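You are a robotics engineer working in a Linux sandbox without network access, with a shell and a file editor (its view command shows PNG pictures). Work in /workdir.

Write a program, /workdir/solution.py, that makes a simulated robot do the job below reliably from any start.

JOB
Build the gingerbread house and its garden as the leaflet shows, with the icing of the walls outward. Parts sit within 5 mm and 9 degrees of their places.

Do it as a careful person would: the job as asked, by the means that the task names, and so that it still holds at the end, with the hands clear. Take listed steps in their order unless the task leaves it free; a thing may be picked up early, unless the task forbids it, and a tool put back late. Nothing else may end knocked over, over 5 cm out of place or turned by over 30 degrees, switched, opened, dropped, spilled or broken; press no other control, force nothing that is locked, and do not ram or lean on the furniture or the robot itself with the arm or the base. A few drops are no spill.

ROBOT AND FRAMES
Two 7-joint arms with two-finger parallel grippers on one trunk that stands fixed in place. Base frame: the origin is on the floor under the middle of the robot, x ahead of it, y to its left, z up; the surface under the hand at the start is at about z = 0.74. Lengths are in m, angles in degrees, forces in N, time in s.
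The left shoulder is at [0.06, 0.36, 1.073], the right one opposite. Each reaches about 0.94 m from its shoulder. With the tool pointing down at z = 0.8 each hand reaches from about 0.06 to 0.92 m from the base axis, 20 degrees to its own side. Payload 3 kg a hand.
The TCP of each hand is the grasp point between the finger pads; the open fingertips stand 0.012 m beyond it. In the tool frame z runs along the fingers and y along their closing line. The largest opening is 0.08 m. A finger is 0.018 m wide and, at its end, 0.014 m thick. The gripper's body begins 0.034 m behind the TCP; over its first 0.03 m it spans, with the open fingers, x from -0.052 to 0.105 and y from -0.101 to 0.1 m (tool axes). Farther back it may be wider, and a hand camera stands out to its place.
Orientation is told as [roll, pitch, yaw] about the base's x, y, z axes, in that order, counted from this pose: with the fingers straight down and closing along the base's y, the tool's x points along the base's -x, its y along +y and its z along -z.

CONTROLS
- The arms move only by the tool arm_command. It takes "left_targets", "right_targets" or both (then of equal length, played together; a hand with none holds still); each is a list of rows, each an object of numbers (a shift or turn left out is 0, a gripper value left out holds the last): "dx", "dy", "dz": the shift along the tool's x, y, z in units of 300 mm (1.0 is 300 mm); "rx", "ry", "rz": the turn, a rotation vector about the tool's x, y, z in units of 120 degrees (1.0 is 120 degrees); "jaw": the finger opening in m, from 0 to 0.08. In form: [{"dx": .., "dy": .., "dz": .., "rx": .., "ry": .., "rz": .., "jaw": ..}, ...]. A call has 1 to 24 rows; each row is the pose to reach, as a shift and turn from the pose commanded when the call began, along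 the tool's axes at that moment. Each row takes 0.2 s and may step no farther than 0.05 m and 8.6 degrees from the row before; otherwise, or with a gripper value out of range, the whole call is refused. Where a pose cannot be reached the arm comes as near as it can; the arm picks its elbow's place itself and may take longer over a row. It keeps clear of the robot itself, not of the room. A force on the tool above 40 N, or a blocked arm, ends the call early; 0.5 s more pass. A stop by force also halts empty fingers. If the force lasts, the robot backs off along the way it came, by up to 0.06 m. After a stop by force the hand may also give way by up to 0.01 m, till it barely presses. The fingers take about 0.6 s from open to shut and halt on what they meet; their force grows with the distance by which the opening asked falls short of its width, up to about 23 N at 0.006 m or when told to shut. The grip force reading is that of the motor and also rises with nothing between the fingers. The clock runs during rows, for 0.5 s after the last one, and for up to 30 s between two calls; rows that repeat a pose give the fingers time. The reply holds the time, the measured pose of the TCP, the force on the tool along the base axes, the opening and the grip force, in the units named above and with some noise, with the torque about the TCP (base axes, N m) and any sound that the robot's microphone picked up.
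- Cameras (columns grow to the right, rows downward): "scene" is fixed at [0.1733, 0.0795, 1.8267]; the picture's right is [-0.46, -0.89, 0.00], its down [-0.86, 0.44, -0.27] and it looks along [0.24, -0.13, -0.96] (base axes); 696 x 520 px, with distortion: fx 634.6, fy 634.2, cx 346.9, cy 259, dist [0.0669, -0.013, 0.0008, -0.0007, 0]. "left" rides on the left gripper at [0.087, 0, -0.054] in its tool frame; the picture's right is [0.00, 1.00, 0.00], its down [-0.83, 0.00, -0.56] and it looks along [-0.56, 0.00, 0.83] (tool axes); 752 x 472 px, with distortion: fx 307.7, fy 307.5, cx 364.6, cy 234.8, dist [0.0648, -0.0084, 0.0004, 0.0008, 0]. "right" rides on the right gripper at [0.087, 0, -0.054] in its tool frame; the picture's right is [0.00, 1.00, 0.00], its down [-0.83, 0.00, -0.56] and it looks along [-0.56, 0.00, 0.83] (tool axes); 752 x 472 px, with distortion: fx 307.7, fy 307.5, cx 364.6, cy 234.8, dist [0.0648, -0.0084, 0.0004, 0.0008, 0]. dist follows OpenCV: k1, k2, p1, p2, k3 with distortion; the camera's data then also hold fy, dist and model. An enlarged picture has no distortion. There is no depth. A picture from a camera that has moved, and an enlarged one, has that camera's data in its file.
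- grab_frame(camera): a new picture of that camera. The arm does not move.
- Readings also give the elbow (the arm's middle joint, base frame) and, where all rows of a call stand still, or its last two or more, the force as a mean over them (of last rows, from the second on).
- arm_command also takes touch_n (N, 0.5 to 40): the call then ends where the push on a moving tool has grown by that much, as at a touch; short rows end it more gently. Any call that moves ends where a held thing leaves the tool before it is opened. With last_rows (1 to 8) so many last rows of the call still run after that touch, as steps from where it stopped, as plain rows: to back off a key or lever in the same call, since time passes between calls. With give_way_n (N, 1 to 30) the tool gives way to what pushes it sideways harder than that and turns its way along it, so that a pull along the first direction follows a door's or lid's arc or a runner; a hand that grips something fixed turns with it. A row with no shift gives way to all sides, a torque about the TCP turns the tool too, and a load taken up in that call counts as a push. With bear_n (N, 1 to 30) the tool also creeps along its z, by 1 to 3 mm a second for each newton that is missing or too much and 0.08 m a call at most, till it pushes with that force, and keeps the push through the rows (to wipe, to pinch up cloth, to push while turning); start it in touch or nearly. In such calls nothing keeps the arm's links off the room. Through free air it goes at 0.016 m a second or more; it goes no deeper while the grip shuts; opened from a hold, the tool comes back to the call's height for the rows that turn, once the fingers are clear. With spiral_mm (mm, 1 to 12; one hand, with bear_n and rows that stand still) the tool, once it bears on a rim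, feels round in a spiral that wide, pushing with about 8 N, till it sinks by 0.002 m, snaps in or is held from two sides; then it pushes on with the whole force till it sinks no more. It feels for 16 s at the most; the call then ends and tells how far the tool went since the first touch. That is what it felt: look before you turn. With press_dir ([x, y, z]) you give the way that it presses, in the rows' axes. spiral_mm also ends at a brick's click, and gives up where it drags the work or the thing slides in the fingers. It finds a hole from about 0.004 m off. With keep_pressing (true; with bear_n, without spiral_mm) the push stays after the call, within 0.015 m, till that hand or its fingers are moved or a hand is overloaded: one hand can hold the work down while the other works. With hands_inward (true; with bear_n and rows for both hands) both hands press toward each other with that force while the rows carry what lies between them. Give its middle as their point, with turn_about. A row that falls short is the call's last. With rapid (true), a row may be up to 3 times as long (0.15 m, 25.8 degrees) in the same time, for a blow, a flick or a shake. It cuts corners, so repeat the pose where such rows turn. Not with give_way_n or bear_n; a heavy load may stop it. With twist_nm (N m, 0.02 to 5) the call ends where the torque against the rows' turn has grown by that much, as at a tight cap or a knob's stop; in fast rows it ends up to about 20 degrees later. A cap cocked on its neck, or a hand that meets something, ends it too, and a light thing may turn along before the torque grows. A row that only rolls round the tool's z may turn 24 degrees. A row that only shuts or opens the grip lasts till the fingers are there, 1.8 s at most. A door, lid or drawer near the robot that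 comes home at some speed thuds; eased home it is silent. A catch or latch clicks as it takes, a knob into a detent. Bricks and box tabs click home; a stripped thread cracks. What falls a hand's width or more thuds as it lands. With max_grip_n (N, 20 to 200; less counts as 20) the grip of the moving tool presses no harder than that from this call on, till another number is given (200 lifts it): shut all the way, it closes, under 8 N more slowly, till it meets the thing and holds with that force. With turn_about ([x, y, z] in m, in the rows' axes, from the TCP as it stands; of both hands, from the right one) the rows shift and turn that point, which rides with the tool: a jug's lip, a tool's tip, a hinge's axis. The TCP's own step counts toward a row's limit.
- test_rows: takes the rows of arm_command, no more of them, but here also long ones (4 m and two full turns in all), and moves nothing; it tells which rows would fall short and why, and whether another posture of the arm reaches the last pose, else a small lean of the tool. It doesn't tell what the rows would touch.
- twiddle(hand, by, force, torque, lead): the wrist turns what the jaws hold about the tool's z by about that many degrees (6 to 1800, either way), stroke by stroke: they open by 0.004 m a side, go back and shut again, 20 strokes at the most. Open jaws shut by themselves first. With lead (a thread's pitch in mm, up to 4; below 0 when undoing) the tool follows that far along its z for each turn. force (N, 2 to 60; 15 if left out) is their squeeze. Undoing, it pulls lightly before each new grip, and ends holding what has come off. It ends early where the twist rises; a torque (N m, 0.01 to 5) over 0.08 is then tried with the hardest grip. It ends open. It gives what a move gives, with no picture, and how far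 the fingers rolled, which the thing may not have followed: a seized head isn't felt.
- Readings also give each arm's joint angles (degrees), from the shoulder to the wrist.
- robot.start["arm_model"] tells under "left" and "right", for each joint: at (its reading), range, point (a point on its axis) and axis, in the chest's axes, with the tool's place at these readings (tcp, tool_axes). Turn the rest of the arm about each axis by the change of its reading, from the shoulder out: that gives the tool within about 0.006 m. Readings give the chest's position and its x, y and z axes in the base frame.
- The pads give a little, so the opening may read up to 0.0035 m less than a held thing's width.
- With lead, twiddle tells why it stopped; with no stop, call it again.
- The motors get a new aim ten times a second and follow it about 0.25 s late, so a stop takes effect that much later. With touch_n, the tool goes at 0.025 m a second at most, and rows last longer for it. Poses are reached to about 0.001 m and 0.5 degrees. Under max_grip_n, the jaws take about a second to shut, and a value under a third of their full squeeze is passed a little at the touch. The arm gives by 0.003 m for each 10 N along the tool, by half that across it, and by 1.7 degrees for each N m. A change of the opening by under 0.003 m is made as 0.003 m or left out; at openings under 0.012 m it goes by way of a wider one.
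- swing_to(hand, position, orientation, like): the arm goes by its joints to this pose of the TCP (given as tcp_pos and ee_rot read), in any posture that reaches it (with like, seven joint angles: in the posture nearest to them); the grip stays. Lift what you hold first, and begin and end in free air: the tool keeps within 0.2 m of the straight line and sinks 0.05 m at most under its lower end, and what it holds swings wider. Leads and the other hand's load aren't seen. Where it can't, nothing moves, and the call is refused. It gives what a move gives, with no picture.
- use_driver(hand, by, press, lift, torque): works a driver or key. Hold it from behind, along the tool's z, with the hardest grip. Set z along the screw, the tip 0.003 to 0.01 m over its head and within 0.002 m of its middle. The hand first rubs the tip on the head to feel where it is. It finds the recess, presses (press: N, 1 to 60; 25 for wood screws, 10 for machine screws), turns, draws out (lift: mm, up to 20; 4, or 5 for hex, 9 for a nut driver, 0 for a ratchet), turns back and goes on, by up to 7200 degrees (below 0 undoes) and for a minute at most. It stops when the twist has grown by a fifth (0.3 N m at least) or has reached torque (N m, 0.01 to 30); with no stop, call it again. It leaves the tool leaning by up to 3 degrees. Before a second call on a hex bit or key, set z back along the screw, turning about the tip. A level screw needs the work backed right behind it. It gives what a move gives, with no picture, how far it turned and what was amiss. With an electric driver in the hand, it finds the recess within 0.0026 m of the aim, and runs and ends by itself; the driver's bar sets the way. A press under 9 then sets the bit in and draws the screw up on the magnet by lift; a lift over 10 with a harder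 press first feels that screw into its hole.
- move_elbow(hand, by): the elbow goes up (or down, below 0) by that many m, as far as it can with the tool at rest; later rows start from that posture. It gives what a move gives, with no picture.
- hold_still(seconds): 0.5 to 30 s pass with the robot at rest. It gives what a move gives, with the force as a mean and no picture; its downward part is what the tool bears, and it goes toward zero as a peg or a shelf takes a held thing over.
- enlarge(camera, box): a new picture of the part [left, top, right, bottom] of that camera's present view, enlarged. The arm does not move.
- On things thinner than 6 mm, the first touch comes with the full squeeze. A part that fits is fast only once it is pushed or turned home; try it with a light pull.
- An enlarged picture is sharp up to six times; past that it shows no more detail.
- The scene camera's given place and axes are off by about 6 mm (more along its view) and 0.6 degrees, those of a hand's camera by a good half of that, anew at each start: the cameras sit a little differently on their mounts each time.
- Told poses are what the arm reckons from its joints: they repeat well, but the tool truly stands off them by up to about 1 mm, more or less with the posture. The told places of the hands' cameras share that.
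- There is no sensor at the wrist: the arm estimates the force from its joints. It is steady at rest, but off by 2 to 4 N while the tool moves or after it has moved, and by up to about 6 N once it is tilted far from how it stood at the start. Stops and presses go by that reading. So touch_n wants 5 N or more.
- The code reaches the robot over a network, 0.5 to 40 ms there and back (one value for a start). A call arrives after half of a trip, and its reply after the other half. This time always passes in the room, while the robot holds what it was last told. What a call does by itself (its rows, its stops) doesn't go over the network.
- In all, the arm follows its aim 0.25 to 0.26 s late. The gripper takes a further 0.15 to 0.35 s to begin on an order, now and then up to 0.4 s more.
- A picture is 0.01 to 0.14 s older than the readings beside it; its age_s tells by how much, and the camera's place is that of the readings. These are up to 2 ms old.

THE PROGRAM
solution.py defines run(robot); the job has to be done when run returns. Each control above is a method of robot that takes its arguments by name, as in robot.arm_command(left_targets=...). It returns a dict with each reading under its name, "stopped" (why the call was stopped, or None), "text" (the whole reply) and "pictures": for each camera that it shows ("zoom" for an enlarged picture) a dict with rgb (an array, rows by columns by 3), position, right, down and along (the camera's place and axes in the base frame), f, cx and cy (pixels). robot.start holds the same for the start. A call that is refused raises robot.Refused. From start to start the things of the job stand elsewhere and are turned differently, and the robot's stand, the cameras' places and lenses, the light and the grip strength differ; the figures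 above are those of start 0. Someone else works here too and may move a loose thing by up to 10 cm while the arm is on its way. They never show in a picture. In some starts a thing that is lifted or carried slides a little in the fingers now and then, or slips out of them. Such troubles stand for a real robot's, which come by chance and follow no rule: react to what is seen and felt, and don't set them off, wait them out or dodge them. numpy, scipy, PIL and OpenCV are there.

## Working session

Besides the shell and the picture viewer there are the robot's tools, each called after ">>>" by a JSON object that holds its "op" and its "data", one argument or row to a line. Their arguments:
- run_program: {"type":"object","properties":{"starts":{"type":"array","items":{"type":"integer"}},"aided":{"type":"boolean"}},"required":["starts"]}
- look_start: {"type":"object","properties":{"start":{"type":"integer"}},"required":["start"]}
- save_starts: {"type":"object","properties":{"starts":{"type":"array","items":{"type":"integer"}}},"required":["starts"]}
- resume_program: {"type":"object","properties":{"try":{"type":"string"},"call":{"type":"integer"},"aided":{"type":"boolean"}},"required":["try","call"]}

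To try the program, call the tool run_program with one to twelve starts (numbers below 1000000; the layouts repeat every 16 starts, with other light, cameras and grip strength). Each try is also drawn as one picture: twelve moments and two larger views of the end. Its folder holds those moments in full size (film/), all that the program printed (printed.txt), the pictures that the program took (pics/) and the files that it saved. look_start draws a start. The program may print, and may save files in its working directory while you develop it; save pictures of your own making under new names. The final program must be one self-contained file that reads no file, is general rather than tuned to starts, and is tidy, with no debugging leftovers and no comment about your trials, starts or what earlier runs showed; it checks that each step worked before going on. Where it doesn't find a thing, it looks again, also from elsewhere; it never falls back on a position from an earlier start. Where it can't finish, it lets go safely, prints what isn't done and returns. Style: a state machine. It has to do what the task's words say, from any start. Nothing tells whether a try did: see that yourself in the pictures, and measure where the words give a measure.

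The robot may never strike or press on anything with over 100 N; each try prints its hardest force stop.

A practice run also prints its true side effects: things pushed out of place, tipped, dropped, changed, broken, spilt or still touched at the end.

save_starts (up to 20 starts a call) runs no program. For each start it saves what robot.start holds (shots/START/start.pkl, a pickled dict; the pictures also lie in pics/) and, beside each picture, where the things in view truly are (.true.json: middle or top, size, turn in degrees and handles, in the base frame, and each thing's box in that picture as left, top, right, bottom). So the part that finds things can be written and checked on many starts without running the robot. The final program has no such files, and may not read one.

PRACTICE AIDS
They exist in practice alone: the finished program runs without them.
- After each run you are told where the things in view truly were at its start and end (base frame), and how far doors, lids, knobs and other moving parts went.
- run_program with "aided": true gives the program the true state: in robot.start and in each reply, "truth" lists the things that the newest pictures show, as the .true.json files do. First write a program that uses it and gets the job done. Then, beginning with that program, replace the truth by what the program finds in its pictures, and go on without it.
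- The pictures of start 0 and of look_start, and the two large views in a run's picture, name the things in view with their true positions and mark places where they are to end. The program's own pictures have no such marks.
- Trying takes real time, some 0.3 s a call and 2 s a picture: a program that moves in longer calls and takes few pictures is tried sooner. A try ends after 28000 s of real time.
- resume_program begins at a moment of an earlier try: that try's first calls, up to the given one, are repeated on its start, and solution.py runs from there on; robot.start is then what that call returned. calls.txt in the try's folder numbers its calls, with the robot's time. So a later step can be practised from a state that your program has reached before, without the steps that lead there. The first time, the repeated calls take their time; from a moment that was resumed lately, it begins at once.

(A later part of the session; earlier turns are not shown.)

>>> {"op": "run_program", "data": {
  "starts": [108,110,118,120,121,122,123,124,125,126,127,128]
}}

```text
start 108: the program ran to its end; ended at 1392 s after 802 calls; force stops 0; side effects: none; picture: runs/047_start108/film.png
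truly, at the start (base frame, m): iced house base middle [0.615, -0.011, 0.75], turned -86.0 degrees; back gable middle [0.687, 0.32, 0.798], turned -91.0 degrees; front gable middle [0.631, 0.237, 0.798], turned -91.0 degrees; side wall middle [0.577, 0.332, 0.781], turned -91.0 degrees; side wall middle [0.576, 0.226, 0.781], turned -91.0 degrees; lower tree half middle [0.522, 0.333, 0.783], turned -91.0 degrees; gingerbread fence middle [0.467, 0.333, 0.767], turned -91.0 degrees; lower tree half middle [0.521, 0.227, 0.783], turned -91.0 degrees; gingerbread fence middle [0.466, 0.227, 0.767], turned -91.0 degrees; upper tree half middle [0.686, 0.208, 0.782], turned -91.0 degrees; roof panel middle [0.648, -0.351, 0.769], turned 4.0 degrees; candy cane middle [0.529, -0.249, 0.782], turned -90.0 degrees; upper tree half middle [0.632, 0.349, 0.782], turned -91.0 degrees; roof panel middle [0.747, -0.379, 0.767], turned 5.0 degrees; candy cane middle [0.529, -0.385, 0.782], turned -90.0 degrees; sugar stick middle [0.577, -0.315, 0.765], turned -90.0 degrees
truly, at the end (base frame, m): iced house base middle [0.615, -0.011, 0.75], turned -86.0 degrees; back gable middle [0.691, -0.004, 0.8], turned 95.0 degrees; front gable middle [0.598, -0.011, 0.8], turned -85.0 degrees; side wall middle [0.641, 0.033, 0.783], turned -176.0 degrees; side wall middle [0.647, -0.05, 0.783], turned 5.0 degrees; lower tree half middle [0.65, 0.1, 0.785], turned 94.0 degrees; gingerbread fence middle [0.517, 0.08, 0.769], turned -85.0 degrees; lower tree half middle [0.667, -0.115, 0.785], turned -85.0 degrees; gingerbread fence middle [0.532, -0.115, 0.769], turned -85.0 degrees; upper tree half middle [0.666, -0.115, 0.798], turned -175.0 degrees; roof panel middle [0.642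, 0.029, 0.844], turned 95.0 degrees; candy cane middle [0.569, -0.089, 0.784], turned -85.0 degrees; upper tree half middle [0.649, 0.101, 0.798], turned 4.0 degrees; roof panel middle [0.647, -0.044, 0.844], turned 95.0 degrees; candy cane middle [0.557, 0.061, 0.784], turned 95.0 degrees; sugar stick middle [0.645, -0.008, 0.861], turned -175.0 degrees

start 110: the program ran to its end; ended at 1704 s after 973 calls; force stops 0; side effects: none; picture: runs/047_start110/film.png
truly, at the start (base frame, m): iced house base middle [0.478, -0.104, 0.75], turned -88.0 degrees; back gable middle [0.555, 0.217, 0.798], turned -90.0 degrees; front gable middle [0.5, 0.133, 0.798], turned -90.0 degrees; side wall middle [0.445, 0.228, 0.781], turned -90.0 degrees; side wall middle [0.445, 0.122, 0.781], turned -90.0 degrees; lower tree half middle [0.39, 0.228, 0.783], turned -90.0 degrees; gingerbread fence middle [0.335, 0.228, 0.767], turned -90.0 degrees; lower tree half middle [0.39, 0.122, 0.783], turned -90.0 degrees; gingerbread fence middle [0.335, 0.122, 0.767], turned -90.0 degrees; upper tree half middle [0.555, 0.105, 0.782], turned -90.0 degrees; roof panel middle [0.491, -0.369, 0.769], turned -89.0 degrees; candy cane middle [0.353, -0.357, 0.782], turned -89.0 degrees; upper tree half middle [0.5, 0.245, 0.782], turned -90.0 degrees; roof panel middle [0.577, -0.481, 0.767], turned -97.0 degrees; candy cane middle [0.355, -0.493, 0.782], turned -89.0 degrees; sugar stick middle [0.402, -0.423, 0.765], turned -89.0 degrees
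truly, at the end (base frame, m): iced house base middle [0.478, -0.104, 0.75], turned -88.0 degrees; back gable middle [0.554, -0.103, 0.8], turned 91.0 degrees; front gable middle [0.462, -0.105, 0.8], turned -89.0 degrees; side wall middle [0.509, -0.145, 0.783], turned 2.0 degrees; lower tree half middle [0.519, 0.005, 0.785], turned -88.0 degrees; gingerbread fence middle [0.385, -0.009, 0.769], turned -89.0 degrees; lower tree half middle [0.525, -0.211, 0.785], turned -88.0 degrees; gingerbread fence middle [0.39, -0.205, 0.769], turned -88.0 degrees; upper tree half middle [0.525, -0.211, 0.798], turned -178.0 degrees; roof panel middle [0.509, -0.14, 0.844], turned -89.0 degrees; candy cane middle [0.428, -0.182, 0.784], turned -89.0 degrees; upper tree half middle [0.519, 0.004, 0.798], turned -178.0 degrees; roof panel middle [0.506, -0.067, 0.844], turned -89.0 degrees; candy cane middle [0.424, -0.03, 0.784], turned 91.0 degrees; sugar stick middle [0.508, -0.104, 0.861], turned -179.0 degrees; red gumdrop middle [0.388, -0.128, 0.764], turned 146.0 degrees

start 118: the program ran to its end; ended at 1393 s after 822 calls; force stops 0; side effects: none; picture: runs/047_start118/film.png
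truly, at the start (base frame, m): iced house base middle [0.584, -0.016, 0.75], turned -91.0 degrees; back gable middle [0.654, 0.319, 0.798], turned -88.0 degrees; front gable middle [0.602, 0.233, 0.798], turned -88.0 degrees; side wall middle [0.544, 0.326, 0.781], turned -88.0 degrees; side wall middle [0.548, 0.22, 0.781], turned -88.0 degrees; lower tree half middle [0.489, 0.324, 0.783], turned -88.0 degrees; gingerbread fence middle [0.434, 0.322, 0.767], turned -88.0 degrees; lower tree half middle [0.493, 0.218, 0.783], turned -88.0 degrees; gingerbread fence middle [0.438, 0.216, 0.767], turned -88.0 degrees; upper tree half middle [0.658, 0.207, 0.782], turned -88.0 degrees; roof panel middle [0.615, -0.272, 0.769], turned -89.0 degrees; candy cane middle [0.477, -0.259, 0.782], turned -89.0 degrees; upper tree half middle [0.599, 0.345, 0.782], turned -88.0 degrees; roof panel middle [0.663, -0.387, 0.769], turned 150.0 degrees; candy cane middle [0.479, -0.395, 0.782], turned -89.0 degrees; sugar stick middle [0.526, -0.325, 0.765], turned -89.0 degrees
truly, at the end (base frame, m): iced house base middle [0.584, -0.016, 0.75], turned -91.0 degrees; back gable middle [0.66, -0.017, 0.8], turned 89.0 degrees; front gable middle [0.568, -0.016, 0.8], turned -91.0 degrees; side wall middle [0.614, 0.025, 0.783], turned 178.0 degrees; side wall middle [0.613, -0.059, 0.783], turned -1.0 degrees; lower tree half middle [0.63, 0.091, 0.785], turned 89.0 degrees; gingerbread fence middle [0.496, 0.083, 0.769], turned -91.0 degrees; lower tree half middle [0.626, -0.125, 0.785], turned -91.0 degrees; gingerbread fence middle [0.492, -0.113, 0.769], turned -91.0 degrees; upper tree half middle [0.626, -0.125, 0.798], turned 179.0 degrees; roof panel middle [0.615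, 0.02, 0.844], turned -91.0 degrees; candy cane middle [0.531, -0.091, 0.784], turned -91.0 degrees; upper tree half middle [0.629, 0.09, 0.798], turned -1.0 degrees; roof panel middle [0.613, -0.053, 0.844], turned -91.0 degrees; candy cane middle [0.534, 0.06, 0.784], turned 89.0 degrees; sugar stick middle [0.614, -0.016, 0.861], turned -1.0 degrees

start 120: the program ran to its end; ended at 1301 s after 772 calls; force stops 0; side effects: none; picture: runs/047_start120/film.png
truly, at the start (base frame, m): iced house base middle [0.577, 0.043, 0.75], turned 18.0 degrees; back gable middle [0.698, 0.363, 0.798], turned -90.0 degrees; front gable middle [0.642, 0.279, 0.798], turned -90.0 degrees; side wall middle [0.588, 0.375, 0.781], turned -90.0 degrees; side wall middle [0.587, 0.269, 0.781], turned -90.0 degrees; lower tree half middle [0.533, 0.375, 0.783], turned -90.0 degrees; gingerbread fence middle [0.478, 0.375, 0.767], turned -90.0 degrees; lower tree half middle [0.532, 0.269, 0.783], turned -90.0 degrees; gingerbread fence middle [0.477, 0.269, 0.767], turned -90.0 degrees; upper tree half middle [0.697, 0.251, 0.782], turned -90.0 degrees; roof panel middle [0.669, -0.215, 0.769], turned -90.0 degrees; candy cane middle [0.531, -0.201, 0.782], turned -90.0 degrees; upper tree half middle [0.643, 0.391, 0.782], turned -90.0 degrees; roof panel middle [0.676, -0.335, 0.769], turned 25.0 degrees; candy cane middle [0.531, -0.337, 0.782], turned -90.0 degrees; sugar stick middle [0.596, -0.131, 0.747], turned -1.0 degrees
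truly, at the end (base frame, m): iced house base middle [0.577, 0.043, 0.75], turned 18.0 degrees; back gable middle [0.553, 0.115, 0.8], turned -163.0 degrees; front gable middle [0.581, 0.028, 0.8], turned 17.0 degrees; side wall middle [0.527, 0.059, 0.783], turned -72.0 degrees; lower tree half middle [0.46, 0.052, 0.785], turned -162.0 degrees; gingerbread fence middle [0.511, -0.072, 0.769], turned 18.0 degrees; gingerbread fence middle [0.697, -0.014, 0.769], turned 18.0 degrees; upper tree half middle [0.667, 0.117, 0.798], turned -73.0 degrees; roof panel middle [0.602, 0.083, 0.844], turned 17.0 degrees; candy cane middle [0.52, -0.03, 0.784], turned -162.0 degrees; upper tree half middle [0.46, 0.051, 0.798], turned -72.0 degrees; roof panel middle [0.532, 0.06, 0.844], turned -163.0 degrees; candy cane middle [0.665, 0.016, 0.784], turned 16.0 degrees; sugar stick middle [0.567, 0.073, 0.861], turned -73.0 degrees; red gumdrop middle [0.572, -0.013, 0.764], turned -157.0 degrees; green gumdrop middle [0.584, -0.048, 0.764], turned 3.0 degrees

start 121: the program ran to its end; ended at 1551 s after 894 calls; force stops 0; side effects: none; picture: runs/047_start121/film.png
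truly, at the start (base frame, m): iced house base middle [0.425, -0.02, 0.75], turned 14.0 degrees; back gable middle [0.546, 0.318, 0.798], turned -89.0 degrees; front gable middle [0.493, 0.233, 0.798], turned -89.0 degrees; side wall middle [0.436, 0.327, 0.781], turned -89.0 degrees; side wall middle [0.438, 0.221, 0.781], turned -89.0 degrees; lower tree half middle [0.381, 0.325, 0.783], turned -89.0 degrees; gingerbread fence middle [0.326, 0.324, 0.767], turned -89.0 degrees; lower tree half middle [0.383, 0.219, 0.783], turned -89.0 degrees; gingerbread fence middle [0.328, 0.218, 0.767], turned -89.0 degrees; upper tree half middle [0.549, 0.206, 0.782], turned -89.0 degrees; roof panel middle [0.51, -0.274, 0.769], turned -92.0 degrees; candy cane middle [0.373, -0.255, 0.782], turned -92.0 degrees; upper tree half middle [0.49, 0.345, 0.782], turned -89.0 degrees; roof panel middle [0.527, -0.395, 0.769], turned 14.0 degrees; candy cane middle [0.368, -0.391, 0.782], turned -92.0 degrees; sugar stick middle [0.419, -0.323, 0.765], turned -92.0 degrees
truly, at the end (base frame, m): iced house base middle [0.425, -0.02, 0.75], turned 14.0 degrees; back gable middle [0.407, 0.053, 0.8], turned -167.0 degrees; front gable middle [0.429, -0.036, 0.8], turned 14.0 degrees; side wall middle [0.378, -0.001, 0.783], turned -76.0 degrees; lower tree half middle [0.309, -0.004, 0.785], turned 14.0 degrees; gingerbread fence middle [0.352, -0.131, 0.769], turned -167.0 degrees; lower tree half middle [0.52, 0.047, 0.785], turned 14.0 degrees; gingerbread fence middle [0.541, -0.084, 0.769], turned 14.0 degrees; upper tree half middle [0.52, 0.047, 0.798], turned -77.0 degrees; roof panel middle [0.454, 0.017, 0.844], turned -166.0 degrees; candy cane middle [0.364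, -0.089, 0.784], turned -167.0 degrees; upper tree half middle [0.309, -0.004, 0.798], turned -76.0 degrees; roof panel middle [0.382, 0.0, 0.844], turned -166.0 degrees; candy cane middle [0.511, -0.053, 0.784], turned 15.0 degrees; sugar stick middle [0.418, 0.008, 0.861], turned -76.0 degrees; red gumdrop middle [0.417, -0.077, 0.764], turned 16.0 degrees

start 122: the program ran to its end; ended at 1871 s after 1069 calls; force stops 0; side effects: none; picture: runs/047_start122/film.png
truly, at the start (base frame, m): iced house base middle [0.515, 0.03, 0.75], turned -90.0 degrees; back gable middle [0.605, 0.367, 0.798], turned -90.0 degrees; front gable middle [0.55, 0.283, 0.798], turned -90.0 degrees; side wall middle [0.495, 0.378, 0.781], turned -90.0 degrees; side wall middle [0.495, 0.272, 0.781], turned -90.0 degrees; lower tree half middle [0.44, 0.378, 0.783], turned -90.0 degrees; gingerbread fence middle [0.385, 0.378, 0.767], turned -90.0 degrees; lower tree half middle [0.44, 0.272, 0.783], turned -90.0 degrees; gingerbread fence middle [0.385, 0.272, 0.767], turned -90.0 degrees; upper tree half middle [0.605, 0.255, 0.782], turned -90.0 degrees; roof panel middle [0.567, -0.213, 0.769], turned -90.0 degrees; candy cane middle [0.429, -0.199, 0.782], turned -90.0 degrees; upper tree half middle [0.55, 0.395, 0.782], turned -90.0 degrees; roof panel middle [0.585, -0.322, 0.769], turned -123.0 degrees; candy cane middle [0.429, -0.335, 0.782], turned -90.0 degrees; sugar stick middle [0.477, -0.265, 0.765], turned -90.0 degrees
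truly, at the end (base frame, m): iced house base middle [0.515, 0.03, 0.75], turned -90.0 degrees; back gable middle [0.591, 0.03, 0.8], turned 90.0 degrees; front gable middle [0.499, 0.03, 0.8], turned -90.0 degrees; side wall middle [0.544, 0.072, 0.783], turned 180.0 degrees; side wall middle [0.544, -0.012, 0.783], turned 0.0 degrees; lower tree half middle [0.559, 0.138, 0.785], turned 90.0 degrees; gingerbread fence middle [0.426, 0.128, 0.769], turned -90.0 degrees; lower tree half middle [0.559, -0.078, 0.785], turned -89.0 degrees; gingerbread fence middle [0.425, -0.068, 0.769], turned -90.0 degrees; upper tree half middle [0.56, -0.078, 0.798], turned -179.0 degrees; roof panel middle [0.544, -0.006, 0.844], turned -90.0 degrees; candy cane middle [0.463, -0.046, 0.784], turned -90.0 degrees; upper tree half middle [0.559, 0.138, 0.798], turned 1.0 degrees; roof panel middle [0.545, 0.067, 0.844], turned -90.0 degrees; candy cane middle [0.463, 0.106, 0.784], turned 90.0 degrees; sugar stick middle [0.545, 0.03, 0.861], turned 180.0 degrees

start 123: the program ran to its end; ended at 1624 s after 930 calls; force stops 0; side effects: none; picture: runs/047_start123/film.png
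truly, at the start (base frame, m): iced house base middle [0.567, -0.053, 0.75], turned 91.0 degrees; back gable middle [0.655, 0.267, 0.798], turned -90.0 degrees; front gable middle [0.6, 0.183, 0.798], turned -90.0 degrees; side wall middle [0.545, 0.278, 0.781], turned -90.0 degrees; side wall middle [0.545, 0.172, 0.781], turned -90.0 degrees; lower tree half middle [0.49, 0.278, 0.783], turned -90.0 degrees; gingerbread fence middle [0.435, 0.278, 0.767], turned -90.0 degrees; lower tree half middle [0.49, 0.172, 0.783], turned -90.0 degrees; gingerbread fence middle [0.435, 0.172, 0.767], turned -90.0 degrees; upper tree half middle [0.655, 0.155, 0.782], turned -90.0 degrees; roof panel middle [0.625, -0.291, 0.769], turned 144.0 degrees; candy cane middle [0.476, -0.306, 0.782], turned -92.0 degrees; upper tree half middle [0.6, 0.295, 0.782], turned -90.0 degrees; roof panel middle [0.611, -0.428, 0.769], turned -91.0 degrees; candy cane middle [0.473, -0.442, 0.782], turned -91.0 degrees; sugar stick middle [0.522, -0.374, 0.765], turned -91.0 degrees
truly, at the end (base frame, m): iced house base middle [0.567, -0.053, 0.75], turned 91.0 degrees; back gable middle [0.491, -0.054, 0.8], turned -89.0 degrees; front gable middle [0.583, -0.053, 0.8], turned 91.0 degrees; side wall middle [0.537, -0.095, 0.783], turned 1.0 degrees; side wall middle [0.537, -0.011, 0.783], turned -179.0 degrees; lower tree half middle [0.525, -0.161, 0.785], turned -89.0 degrees; gingerbread fence middle [0.659, -0.15, 0.769], turned 91.0 degrees; lower tree half middle [0.521, 0.055, 0.785], turned -89.0 degrees; gingerbread fence middle [0.656, 0.047, 0.769], turned 91.0 degrees; upper tree half middle [0.521, 0.055, 0.798], turned -179.0 degrees; roof panel middle [0.537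, -0.017, 0.844], turned -89.0 degrees; candy cane middle [0.62, -0.127, 0.784], turned -89.0 degrees; upper tree half middle [0.525, -0.162, 0.798], turned -180.0 degrees; roof panel middle [0.538, -0.09, 0.844], turned -89.0 degrees; candy cane middle [0.618, 0.023, 0.784], turned 91.0 degrees; red gumdrop middle [0.62, -0.073, 0.764], turned 143.0 degrees

start 124: the program ran to its end; ended at 1776 s after 1069 calls; force stops 0; side effects: none; picture: runs/047_start124/film.png
truly, at the start (base frame, m): iced house base middle [0.615, -0.01, 0.75], turned -85.0 degrees; back gable middle [0.687, 0.32, 0.798], turned -91.0 degrees; front gable middle [0.631, 0.237, 0.798], turned -91.0 degrees; side wall middle [0.577, 0.332, 0.781], turned -91.0 degrees; side wall middle [0.576, 0.226, 0.781], turned -91.0 degrees; lower tree half middle [0.522, 0.333, 0.783], turned -91.0 degrees; gingerbread fence middle [0.467, 0.333, 0.767], turned -91.0 degrees; lower tree half middle [0.521, 0.227, 0.783], turned -91.0 degrees; gingerbread fence middle [0.466, 0.227, 0.767], turned -91.0 degrees; upper tree half middle [0.686, 0.208, 0.782], turned -91.0 degrees; roof panel middle [0.648, -0.351, 0.769], turned 4.0 degrees; candy cane middle [0.529, -0.248, 0.782], turned -90.0 degrees; upper tree half middle [0.632, 0.349, 0.782], turned -91.0 degrees; roof panel middle [0.747, -0.378, 0.767], turned 5.0 degrees; candy cane middle [0.529, -0.384, 0.782], turned -90.0 degrees; sugar stick middle [0.577, -0.315, 0.765], turned -90.0 degrees
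truly, at the end (base frame, m): iced house base middle [0.615, -0.01, 0.75], turned -85.0 degrees; front gable middle [0.599, -0.012, 0.8], turned -85.0 degrees; lower tree half middle [0.65, 0.1, 0.785], turned 95.0 degrees; gingerbread fence middle [0.517, 0.081, 0.769], turned -85.0 degrees; lower tree half middle [0.667, -0.115, 0.785], turned -85.0 degrees; gingerbread fence middle [0.533, -0.115, 0.769], turned -86.0 degrees; upper tree half middle [0.666, -0.115, 0.798], turned -175.0 degrees; roof panel middle [0.641, 0.029, 0.844], turned 94.0 degrees; candy cane middle [0.569, -0.09, 0.784], turned -86.0 degrees; upper tree half middle [0.649, 0.101, 0.798], turned 5.0 degrees; roof panel middle [0.647, -0.045, 0.844], turned 94.0 degrees; candy cane middle [0.557, 0.061, 0.784], turned 94.0 degrees; sugar stick middle [0.645, -0.008, 0.861], turned -176.0 degrees; red gumdrop middle [0.561, 0.006, 0.764], turned -96.0 degrees; green gumdrop middle [0.564, -0.035, 0.764], turned 130.0 degrees; red gumdrop middle [0.527, -0.038, 0.764], turned 142.0 degrees

start 125: the program ran to its end; ended at 2128 s after 1183 calls; force stops 0; side effects: none; picture: runs/047_start125/film.png
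truly, at the start (base frame, m): iced house base middle [0.565, 0.08, 0.75], turned -90.0 degrees; back gable middle [0.647, 0.416, 0.798], turned -96.0 degrees; front gable middle [0.584, 0.338, 0.798], turned -96.0 degrees; side wall middle [0.539, 0.438, 0.781], turned -96.0 degrees; side wall middle [0.528, 0.333, 0.781], turned -96.0 degrees; lower tree half middle [0.484, 0.444, 0.783], turned -96.0 degrees; gingerbread fence middle [0.43, 0.449, 0.767], turned -96.0 degrees; lower tree half middle [0.474, 0.338, 0.783], turned -96.0 degrees; gingerbread fence middle [0.419, 0.344, 0.767], turned -96.0 degrees; upper tree half middle [0.636, 0.304, 0.782], turned -96.0 degrees; roof panel middle [0.597, -0.147, 0.769], turned 90.0 degrees; candy cane middle [0.459, -0.154, 0.782], turned -92.0 degrees; upper tree half middle [0.596, 0.449, 0.782], turned -96.0 degrees; roof panel middle [0.614, -0.295, 0.769], turned 0.0 degrees; candy cane middle [0.455, -0.29, 0.782], turned -91.0 degrees; sugar stick middle [0.505, -0.222, 0.765], turned -92.0 degrees
truly, at the end (base frame, m): iced house base middle [0.565, 0.08, 0.75], turned -90.0 degrees; back gable middle [0.641, 0.081, 0.8], turned 90.0 degrees; front gable middle [0.549, 0.081, 0.8], turned -90.0 degrees; side wall middle [0.594, 0.122, 0.783], turned -180.0 degrees; side wall middle [0.594, 0.038, 0.783], turned 0.0 degrees; lower tree half middle [0.608, 0.188, 0.785], turned -90.0 degrees; gingerbread fence middle [0.474, -0.017, 0.769], turned -90.0 degrees; lower tree half middle [0.609, -0.027, 0.785], turned -90.0 degrees; gingerbread fence middle [0.475, 0.179, 0.769], turned -89.0 degrees; upper tree half middle [0.609, -0.028, 0.798], turned 180.0 degrees; roof panel middle [0.596, 0.117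, 0.844], turned 90.0 degrees; candy cane middle [0.513, 0.005, 0.784], turned -90.0 degrees; upper tree half middle [0.608, 0.188, 0.798], turned 0.0 degrees; roof panel middle [0.595, 0.044, 0.844], turned 90.0 degrees; candy cane middle [0.513, 0.156, 0.784], turned 89.0 degrees; sugar stick middle [0.595, 0.081, 0.861], turned -180.0 degrees

start 126: the program ran to its end; ended at 1613 s after 947 calls; force stops 1, the hardest at 40 N; side effects: none; picture: runs/047_start126/film.png
truly, at the start (base frame, m): iced house base middle [0.478, -0.105, 0.75], turned -88.0 degrees; back gable middle [0.555, 0.217, 0.798], turned -90.0 degrees; front gable middle [0.5, 0.133, 0.798], turned -90.0 degrees; side wall middle [0.445, 0.228, 0.781], turned -90.0 degrees; side wall middle [0.445, 0.122, 0.781], turned -90.0 degrees; lower tree half middle [0.39, 0.228, 0.783], turned -90.0 degrees; gingerbread fence middle [0.335, 0.228, 0.767], turned -90.0 degrees; lower tree half middle [0.39, 0.122, 0.783], turned -90.0 degrees; gingerbread fence middle [0.335, 0.122, 0.767], turned -90.0 degrees; upper tree half middle [0.555, 0.105, 0.782], turned -90.0 degrees; roof panel middle [0.491, -0.369, 0.769], turned -89.0 degrees; candy cane middle [0.353, -0.357, 0.782], turned -89.0 degrees; upper tree half middle [0.5, 0.245, 0.782], turned -90.0 degrees; roof panel middle [0.577, -0.481, 0.767], turned -97.0 degrees; candy cane middle [0.355, -0.493, 0.782], turned -89.0 degrees; sugar stick middle [0.402, -0.423, 0.765], turned -89.0 degrees
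truly, at the end (base frame, m): iced house base middle [0.477, -0.104, 0.75], turned -88.0 degrees; back gable middle [0.554, -0.102, 0.8], turned 92.0 degrees; front gable middle [0.461, -0.104, 0.8], turned -88.0 degrees; side wall middle [0.508, -0.145, 0.783], turned 2.0 degrees; lower tree half middle [0.518, 0.004, 0.785], turned -88.0 degrees; gingerbread fence middle [0.384, -0.009, 0.769], turned -88.0 degrees; lower tree half middle [0.524, -0.21, 0.785], turned -88.0 degrees; gingerbread fence middle [0.39, -0.204, 0.769], turned -88.0 degrees; upper tree half middle [0.524, -0.211, 0.798], turned -178.0 degrees; roof panel middle [0.508, -0.14, 0.844], turned -88.0 degrees; candy cane middle [0.426, -0.181, 0.784], turned -95.0 degrees; upper tree half middle [0.518, 0.005, 0.798], turned -178.0 degrees; roof panel middle [0.506, -0.066, 0.844], turned -88.0 degrees; candy cane middle [0.423, -0.03, 0.784], turned 93.0 degrees; sugar stick middle [0.507, -0.103, 0.861], turned -178.0 degrees; red gumdrop middle [0.389, -0.127, 0.764], turned 148.0 degrees

start 127: the program ran to its end; ended at 1544 s after 908 calls; force stops 0; side effects: none; picture: runs/047_start127/film.png
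truly, at the start (base frame, m): iced house base middle [0.533, 0.035, 0.75], turned -95.0 degrees; back gable middle [0.599, 0.363, 0.798], turned -92.0 degrees; front gable middle [0.541, 0.281, 0.798], turned -92.0 degrees; side wall middle [0.489, 0.377, 0.781], turned -92.0 degrees; side wall middle [0.486, 0.271, 0.781], turned -92.0 degrees; lower tree half middle [0.434, 0.379, 0.783], turned -92.0 degrees; gingerbread fence middle [0.379, 0.381, 0.767], turned -92.0 degrees; lower tree half middle [0.431, 0.273, 0.783], turned -92.0 degrees; gingerbread fence middle [0.376, 0.275, 0.767], turned -92.0 degrees; upper tree half middle [0.596, 0.251, 0.782], turned -92.0 degrees; roof panel middle [0.571, -0.234, 0.769], turned -95.0 degrees; candy cane middle [0.434, -0.207, 0.782], turned -95.0 degrees; upper tree half middle [0.545, 0.393, 0.782], turned -92.0 degrees; roof panel middle [0.561, -0.338, 0.769], turned -95.0 degrees; candy cane middle [0.422, -0.343, 0.782], turned -95.0 degrees; sugar stick middle [0.476, -0.278, 0.765], turned -95.0 degrees
truly, at the end (base frame, m): iced house base middle [0.533, 0.035, 0.75], turned -95.0 degrees; back gable middle [0.608, 0.029, 0.8], turned 85.0 degrees; front gable middle [0.516, 0.036, 0.8], turned -95.0 degrees; side wall middle [0.559, -0.009, 0.783], turned -5.0 degrees; lower tree half middle [0.585, 0.14, 0.785], turned 85.0 degrees; gingerbread fence middle [0.451, 0.14, 0.769], turned -95.0 degrees; lower tree half middle [0.567, -0.076, 0.785], turned -95.0 degrees; gingerbread fence middle [0.435, -0.055, 0.769], turned -95.0 degrees; upper tree half middle [0.567, -0.076, 0.798], turned 175.0 degrees; roof panel middle [0.564, 0.069, 0.844], turned -95.0 degrees; candy cane middle [0.487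, 0.115, 0.784], turned 85.0 degrees; upper tree half middle [0.584, 0.14, 0.798], turned -5.0 degrees; roof panel middle [0.559, -0.004, 0.844], turned -95.0 degrees; candy cane middle [0.475, -0.036, 0.784], turned -95.0 degrees; sugar stick middle [0.563, 0.032, 0.861], turned -5.0 degrees; red gumdrop middle [0.442, 0.021, 0.764], turned 140.0 degrees

start 128: the program ran to its end; ended at 1897 s after 1142 calls; force stops 0; side effects: none; picture: runs/047_start128/film.png
truly, at the start (base frame, m): iced house base middle [0.47, -0.006, 0.75], turned -88.0 degrees; back gable middle [0.596, 0.32, 0.798], turned -90.0 degrees; front gable middle [0.54, 0.237, 0.798], turned -90.0 degrees; side wall middle [0.486, 0.332, 0.781], turned -90.0 degrees; side wall middle [0.485, 0.226, 0.781], turned -90.0 degrees; lower tree half middle [0.431, 0.333, 0.783], turned -90.0 degrees; gingerbread fence middle [0.376, 0.333, 0.767], turned -90.0 degrees; lower tree half middle [0.43, 0.227, 0.783], turned -90.0 degrees; gingerbread fence middle [0.375, 0.227, 0.767], turned -90.0 degrees; upper tree half middle [0.595, 0.208, 0.782], turned -90.0 degrees; roof panel middle [0.567, -0.263, 0.769], turned -90.0 degrees; candy cane middle [0.429, -0.248, 0.782], turned -90.0 degrees; upper tree half middle [0.541, 0.349, 0.782], turned -90.0 degrees; roof panel middle [0.599, -0.389, 0.769], turned 169.0 degrees; candy cane middle [0.429, -0.384, 0.782], turned -90.0 degrees; sugar stick middle [0.47, -0.175, 0.747], turned 4.0 degrees
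truly, at the end (base frame, m): iced house base middle [0.47, -0.006, 0.75], turned -88.0 degrees; back gable middle [0.545, -0.003, 0.8], turned 92.0 degrees; front gable middle [0.454, -0.006, 0.8], turned -88.0 degrees; side wall middle [0.501, -0.047, 0.783], turned 2.0 degrees; lower tree half middle [0.509, 0.104, 0.785], turned 92.0 degrees; gingerbread fence middle [0.376, 0.088, 0.769], turned -88.0 degrees; lower tree half middle [0.518, -0.111, 0.785], turned -88.0 degrees; gingerbread fence middle [0.384, -0.107, 0.769], turned -88.0 degrees; upper tree half middle [0.509, 0.105, 0.798], turned -177.0 degrees; roof panel middle [0.498, 0.032, 0.844], turned -88.0 degrees; candy cane middle [0.421, -0.083, 0.784], turned -87.0 degrees; upper tree half middle [0.518, -0.111, 0.798], turned -178.0 degrees; roof panel middle [0.502, -0.041, 0.844], turned -88.0 degrees; candy cane middle [0.415, 0.068, 0.784], turned 92.0 degrees; sugar stick middle [0.501, -0.004, 0.861], turned -178.0 degrees; red gumdrop middle [0.417, 0.014, 0.764], turned -9.0 degrees
```

```bash
cd /workdir && python dev/sum.py 047 | cut -c1-480
```

```text
== 047_start108
6@221: #234refi=0.00 r5.2 detour(lollipop) #273refi=0.00 r4.4  [0.7 0.2]s-0.2
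13@499: #461fit_=0.45 r1.6 MEASURE@521[-3.1 -1.2 -0.7 -1. 1.1 0.5]  [0.8 2.7]s0.1
15@586: r2.7 detour(green gumdrop) r6.7  [1.2 0.1]s-0.3
16@643: r7.7 detour(green gumdrop) r3.0  [0.8 0.1]s0.1
END calls 802 cpu 257
== 047_start110
0@60: DRAG@66 push(lollipop [-144.    0.] cost -8.5 way [0. 0.] tool [ 535.2 -276.6  757.2    2.    -1.1   91.5]) l0.6  [0.6 1.5]s0.3
6@255: r6.0 stop(PI270 arm_command row 5 (right hand): the held thing left the tool; the commanded pose is now th) [PICK: the right hand was held up] SEARCH@273 r6.1  [0.8 0.4]s0.1
11@426: r6.1 detour(lollipop) r5.7 MEASURE@475[-0.3 0.6 -0. 0.7 -0.5 0.6] [VERI: does not sit in its place] l1.4 MEASURE@534[ 0.9 -0.2 0.1 0.1 1.3 0.2] [VERI: does not sit in its place] l1.7 MEASURE@590[-0.7 0.2 0.2 -0.1 -1.1 -0. ]  [1. 1.7]s0.4
17@822: cpu32.4 r5.2 detour(red gumdrop) r4.4  [0.7 0. ]s-0.3
18@883: l3.8 stop(PI891 arm_command row 7 (left hand): the held thing left the tool; the commanded pose is now the) [PICK: the left hand was held up] SEARCH@895 l3.8  [0.7 0.5]s-0.4
END calls 973 cpu 347
== 047_start118
3@139: l0.9 stop(AL156) [ALIG: the left hand was held up] MEASURE@162[ -0.4 0.3 -16.8 0.4 0.1 0.8]  [1. 1.6]s0.5
15@596: r6.5 MEASURE@619[ 1.9 1.1 -2.2 0.6 -8.2 -0.8]  [1. 0.7]s1.0
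16@656: r3.1 #540appr=0.00 #541refi=0.00 SEARCH@682 #547fit_=0.00 r2.8  [0.6 0. ]s0.5
END calls 822 cpu 245
== 047_start120
11@358: r2.7 MEASURE@379[-0.8 0.1 -0. -0.2 -1.3 0.6] [VERI: does not sit in its place] r2.8 MEASURE@439[-0.6 0.9 -0.5 0.1 0.1 0.3]  [1.7 4.1]s0.3
END calls 772 cpu 236
== 047_start121
0@61: l0.9 stop(CA72 swing_to stopped (left hand): the held thing left the tool; the commanded pose is now the ) [CARR: the left arm was stopped: stopped (left hand): the held thing left the tool; the commanded pose is now] SEARCH@76 #126fit_=0.01 #127fit_=0.09 l8.5 relay MEASURE@125[-0.5 0.4 -1.2 0.2 0.1 0.5]  [0.8 0.9]s-0.5
2@187: l2.2 stop(SE208) stop(SE209) [SEAT: was held up 7 mm over its place] MEASURE@215[ 0.1 -0.4 -1. -0.2 1.2 -0.4] stop(SE235)  [0.9 0.8]s-0.5
11@470: r3.5 detour(lollipop) r6.3 MEASURE@518[ 0.1 0.8 -0.2 0.6 -0.4 -0.3]  [1.7 3.6]s0.4
19@794: r6.3 stop(CA808 swing_to stopped (right hand): the held thing left the tool; the commanded pose is now the) [CARR: the right arm was stopped: stopped (right hand): the held thing left the tool; the commanded pose is n] SEARCH@812 #648fit_=0.00 #649fit_=0.24 #650fit_=0.00 l6.2 MEASURE@844[-0.2 0.2 -3.2 -0. -0.7 0. ]  [0.5 0.8]s-0.0
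END calls 894 cpu 332
== 047_start122
4@166: r1.4 stop(CA185 swing_to stopped (right hand): the held thing left the tool; the commanded pose is now the) [CARR: the right arm was stopped: stopped (right hand): the held thing left the tool; the commanded pose is n] SEARCH@189 #212refi=0.00 #220fit_=0.00 #221fit_=0.00 #222fit_=0.00 #223fit_=0.00 r2.4  [0.9 0.5]s0.6
5@225: DRAG@233 drag(lollipop [128.   0.] cost -6.1 way [0. 0.] tool [ 532.2 -143.6  780.5    0.1    0.7    3.2]) #241fit_=0.36 #259refi=0.00 #261refi=0.00 #262fit_=0.00 #263fit_=0.01 #265fit_=0.00 #266fit_=0.00 r1.4  [0.9 0.5]s0.2
9@362: l2.2 MEASURE@377[ 1.4 1.1 0.5 0.6 1.1 -0.9]  [1.3 1.2]s0.2
11@435: r6.3 detour(red gumdrop) DRAG@479 push(lollipop [128.  -0.] cost -6.0 way [0. 0.] tool [ 468.5 -138.6  760.4   15.9  -12.7   76.4]) #415refi=0.17 #416refi=0.17 #420fit_=0.00 #421fit_=0.00 r9.8 chance detour(lollipop) MEASURE@526[ 0.1 -1.3 1.2 -6.7 0.7 7.4] r5.9 MEASURE@574[ 0.1 -0.3 0.3 -0.2 -0.1 -0.1] [VERI: does not sit in its place] l1.6 stop(PI631 arm_command row 7 (left hand): the held thing left the tool; the commanded pose is now the) [PICK: the left hand was h
12@692: r2.8 stop(CA710 arm_command row 4 (right hand): the held thing left the tool; the commanded pose is now th) [CARR: the right hand was held up] SEARCH@713 #552fit_=0.11 #553fit_=0.42 #554fit_=0.00 r3.1 MEASURE@744[ 0.4 -0.4 -0.5 -0.3 -0.7 -0.2]  [1.3 2.1]s-0.1
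13@777: #594fit_=0.47 r2.0 MEASURE@800[-3.1 -0.6 1.1 -0.6 2.3 1.2]  [1.5 2.6]s-0.2
16@894: r3.6 #662appr=0.00 #663refi=0.00 SEARCH@924 #669fit_=0.00 r3.4  [0.5 0.2]s0.3
END calls 1069 cpu 380
== 047_start123
0@61: l1.1 MEASURE@75[ 0.8 -0.1 -17.7 -0.3 -0.5 -0.1]  [0.5 0.2]s0.3
8@294: l0.9 stop(SE312) stop(SE313) [SEAT: was held up 16 mm over its place] MEASURE@317[ 0.8 0.8 -15.7 0.5 -2.7 1. ]  [0.8 0.8]s0.4
11@405: cpu30.5 r4.3 detour(lollipop) r5.6 MEASURE@455[-0.3 -0.3 -0.7 0. -0.9 1.6]  [1.9 4.2]s0.1
14@588: r6.7 #512appr=0.00 #513refi=0.00 SEARCH@616 #522fit_=0.05 #523fit_=0.00 r6.7  [0.5 0. ]s0.8
15@658: r3.5 detour(green gumdrop) MEASURE@683[-0.6 -0.1 -0.1 5.5 -0.3 3.9] r7.7 detour(green gumdrop) r6.9  [0.6 0. ]s0.7
16@763: r8.9 detour(green gumdrop) r2.9  [1.1 0.8]s-0.5
END calls 930 cpu 339
== 047_start124
5@194: DRAG@202 push(roof panel [  -0. -144.] cost -14.0 way [0. 0.] tool [ 756.9 -295.7  767.6    2.5    1.7    8.3]) #192refi=0.02 r1.3  [1. 0.3]s0.8
6@253: r5.4 detour(lollipop) #246appr=0.47 r4.5  [0.6 0.5]s-0.3
11@419: r6.1 MEASURE@441[ 0.1 2.1 0.1 7. -1.3 -1.3] stop(SE461) stop(SE462) [SEAT: was held up 10 mm over its place] MEASURE@466[-0.8 0.6 3.1 -0.1 -6.6 1.5] stop(SE484) stop(SE485) [SEAT: was held up 13 mm over its place] MEASURE@489[ 0. 1.4 4.1 1.8 -6. 0.8] stop(SE508) stop(SE509) [SEAT: was held up 14 mm over its place] MEASURE@513[ 0. 1.1 4.3 -1.4 -7. 1. ] stop(SE532) stop(SE533) [SEAT: was held up 12 mm over its place] MEASURE@537[ 0.3 2.1 5.5 -3.6 -9.7 1.4] stop(SE555) s
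16@932: r7.7 detour(green gumdrop) r3.0 stop(SE982)  [1. 0.]s-0.2
END calls 1069 cpu 307
== 047_start125
0@60: l0.6 stop(CA70 arm_command row 1 (left hand): the held thing left the tool; the commanded pose is now the) [CARR: the left hand was held up] MEASURE@74[ -1.8 0.1 -24. -0.1 1.3 -0.7]  [0.7 0.9]s-0.3
6@244: r5.2 detour(lollipop) r4.7  [0.5 0.5]s-0.3
8@332: l1.3 stop(CA344 swing_to stopped (left hand): the held thing left the tool; the commanded pose is now the ) [CARR: the left arm was stopped: stopped (left hand): the held thing left the tool; the commanded pose is now] SEARCH@347 #299fit_=0.00 #300fit_=0.00 #301fit_=0.00 l9.6 chance detour(lower tree half) [PICK: the fingers closed to 14 mm] #305refi=0.21 l11.9 chance detour(lower tree half) [PICK: the fingers closed to 14 mm] l8.3 chance detour(lower tree half) [PICK:
9@664: l2.0 stop(PI673 arm_command row 7 (left hand): the held thing left the tool; the commanded pose is now the) [PICK: the left hand was held up] SEARCH@677 l2.1  [0.9 0.4]s-0.7
17@1004: cpu49.0 l12.6  [0.5 0.1]s-0.7
18@1038: l2.8 stop(CA1048 arm_command row 6 (left hand): the held thing left the tool; the commanded pose is now the) [CARR: the left hand was held up] SEARCH@1052 #671fit_=0.07 #672fit_=0.00 #673fit_=0.01 l5.1 stop(SE1078)  [0.7 0.5]s1.9
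19@1086: r12.3 relay MEASURE@1127[ 0.1 -0.8 1.4 -0.4 -0.2 -1.2]  [1.3 0.8]s0.5
END calls 1183 cpu 431
== 047_start126
0@60: r6.6 detour(lollipop) stop(PI72) [PICK: the right hand was held up] r7.7 detour(lollipop) stop(SE96 arm_command row 4 (right hand): the held thing left the tool; the commanded pose is now th) [SEAT: the right hand was held up] stop(RE98 arm_command row 1 (right hand): the force on the tool passed its limit at 40 N (the readin) SEARCH@100 #106fit_=0.47 #132fit_=0.00 #133fit_=0.02 l0.6  [0.8 0.6]s0.4
11@421: r6.0 #380appr=0.40 MEASURE@444[-0.2 -1.3 -0.9 0.6 -0.5 1.3]  [2. 3.9]s-0.3
17@681: cpu32.6 r5.2 detour(red gumdrop) r4.4  [0.5 0. ]s0.0
-1@803: lollipop: no longer in its place
11@821: l1.6 MEASURE@842[ 0.6 0.6 -0.1 -0. -1.8 -0.7] stop(SE859) [VERI: does not sit in its place] l1.8 MEASURE@902[-0.5 -0. 0.5 0.3 -1.1 0. ]  [0.9 1. ]s0.7
END calls 947 cpu 319
== 047_start127
0@60: l9.1 chance detour(lollipop) MEASURE@83[-0.6 1.7 0.2 -3.3 0.4 11.8] stop(SE101) stop(SE102) l0.6  [0.4 0.7]s-0.1
6@274: #255refi=0.00 r4.8  [0.5 0.5]s-0.4
11@407: r4.8 detour(lollipop) r5.8 MEASURE@455[-0.2 -0.3 0.4 0.5 -0.3 0.4] [VERI: does not sit in its place] l1.2 MEASURE@514[ 0.3 0.2 -1.8 -0.1 0.5 0.7]  [1.2 2.3]s0.4
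12@545: #457fit_=0.48 r2.9 MEASURE@567[ 1.2 -0.5 -2.9 -1.3 1.4 1.1]  [1. 1.7]s0.4
17@745: cpu33.2 r6.8 detour(red gumdrop) r3.6  [0.6 0.1]s-0.1
18@803: l3.0 stop(SE821) stop(SE822) [SEAT: was held up 12 mm over its place] MEASURE@826[-0. 0.2 -0.7 1.1 -0.1 -0.4]  [1.5 1. ]s0.8
END calls 908 cpu 299
== 047_start128
0@60: r16.7 chance detour(sugar stick) l0.6  [0.1 0.4]s0.0
1@119: l0.9 MEASURE@136[ 0.4 -0.5 -20.6 -0.1 -0.3 0.7]  [0.9 0.9]s-0.4
7@319: l1.0 stop(SE337) stop(SE338) [SEAT: was held up 10 mm over its place] MEASURE@342[ -0.7 1.2 -10.2 1. -0.2 1.5] stop(SE363)  [0.9 1. ]s0.5
9@409: l2.1 #354appr=0.33 #355fit_=0.14 SEARCH@425 #363fit_=0.02 #364fit_=0.06 #365fit_=0.02 l2.3 stop(SE455)  [1.6 0.3]s0.0
10@463: r10.2 chance relay MEASURE@502[ 0.5 0.2 -0.3 -0.3 1.7 -0.7]  [1.4 1.1]s0.0
11@532: r1.7 MEASURE@554[ 0.9 -0.2 -3.9 0.2 0.3 -0.7] [VERI: does not sit in its place] l1.8 MEASURE@613[-0.3 0.3 1.1 0.2 -1.4 0.3]  [1.4 2.7]s0.2
15@786: r6.5 #650appr=0.00 #651refi=0.00 SEARCH@813 #658fit_=0.00 #659fit_=0.00 r6.6  [1.4 0.1]s1.3
18@921: l2.8 stop(SE939) stop(SE940) [SEAT: was held up 7 mm over its place] MEASURE@944[-0.2 0.6 2.1 0.6 -4. 0.2]  [0.5 0.5]s0.6
-1@1000: lollipop: no longer in its place
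11@1022: l4.3 MEASURE@1042[ 0.3 0.1 0.4 -0. 1. -0. ] [VERI: the base was not seen in its place] l1.8 MEASURE@1097[ 0.6 -0.1 -0.1 -0.1 -1.8 0.4]  [2.7 5.6]s0.6
END calls 1142 cpu 327
```

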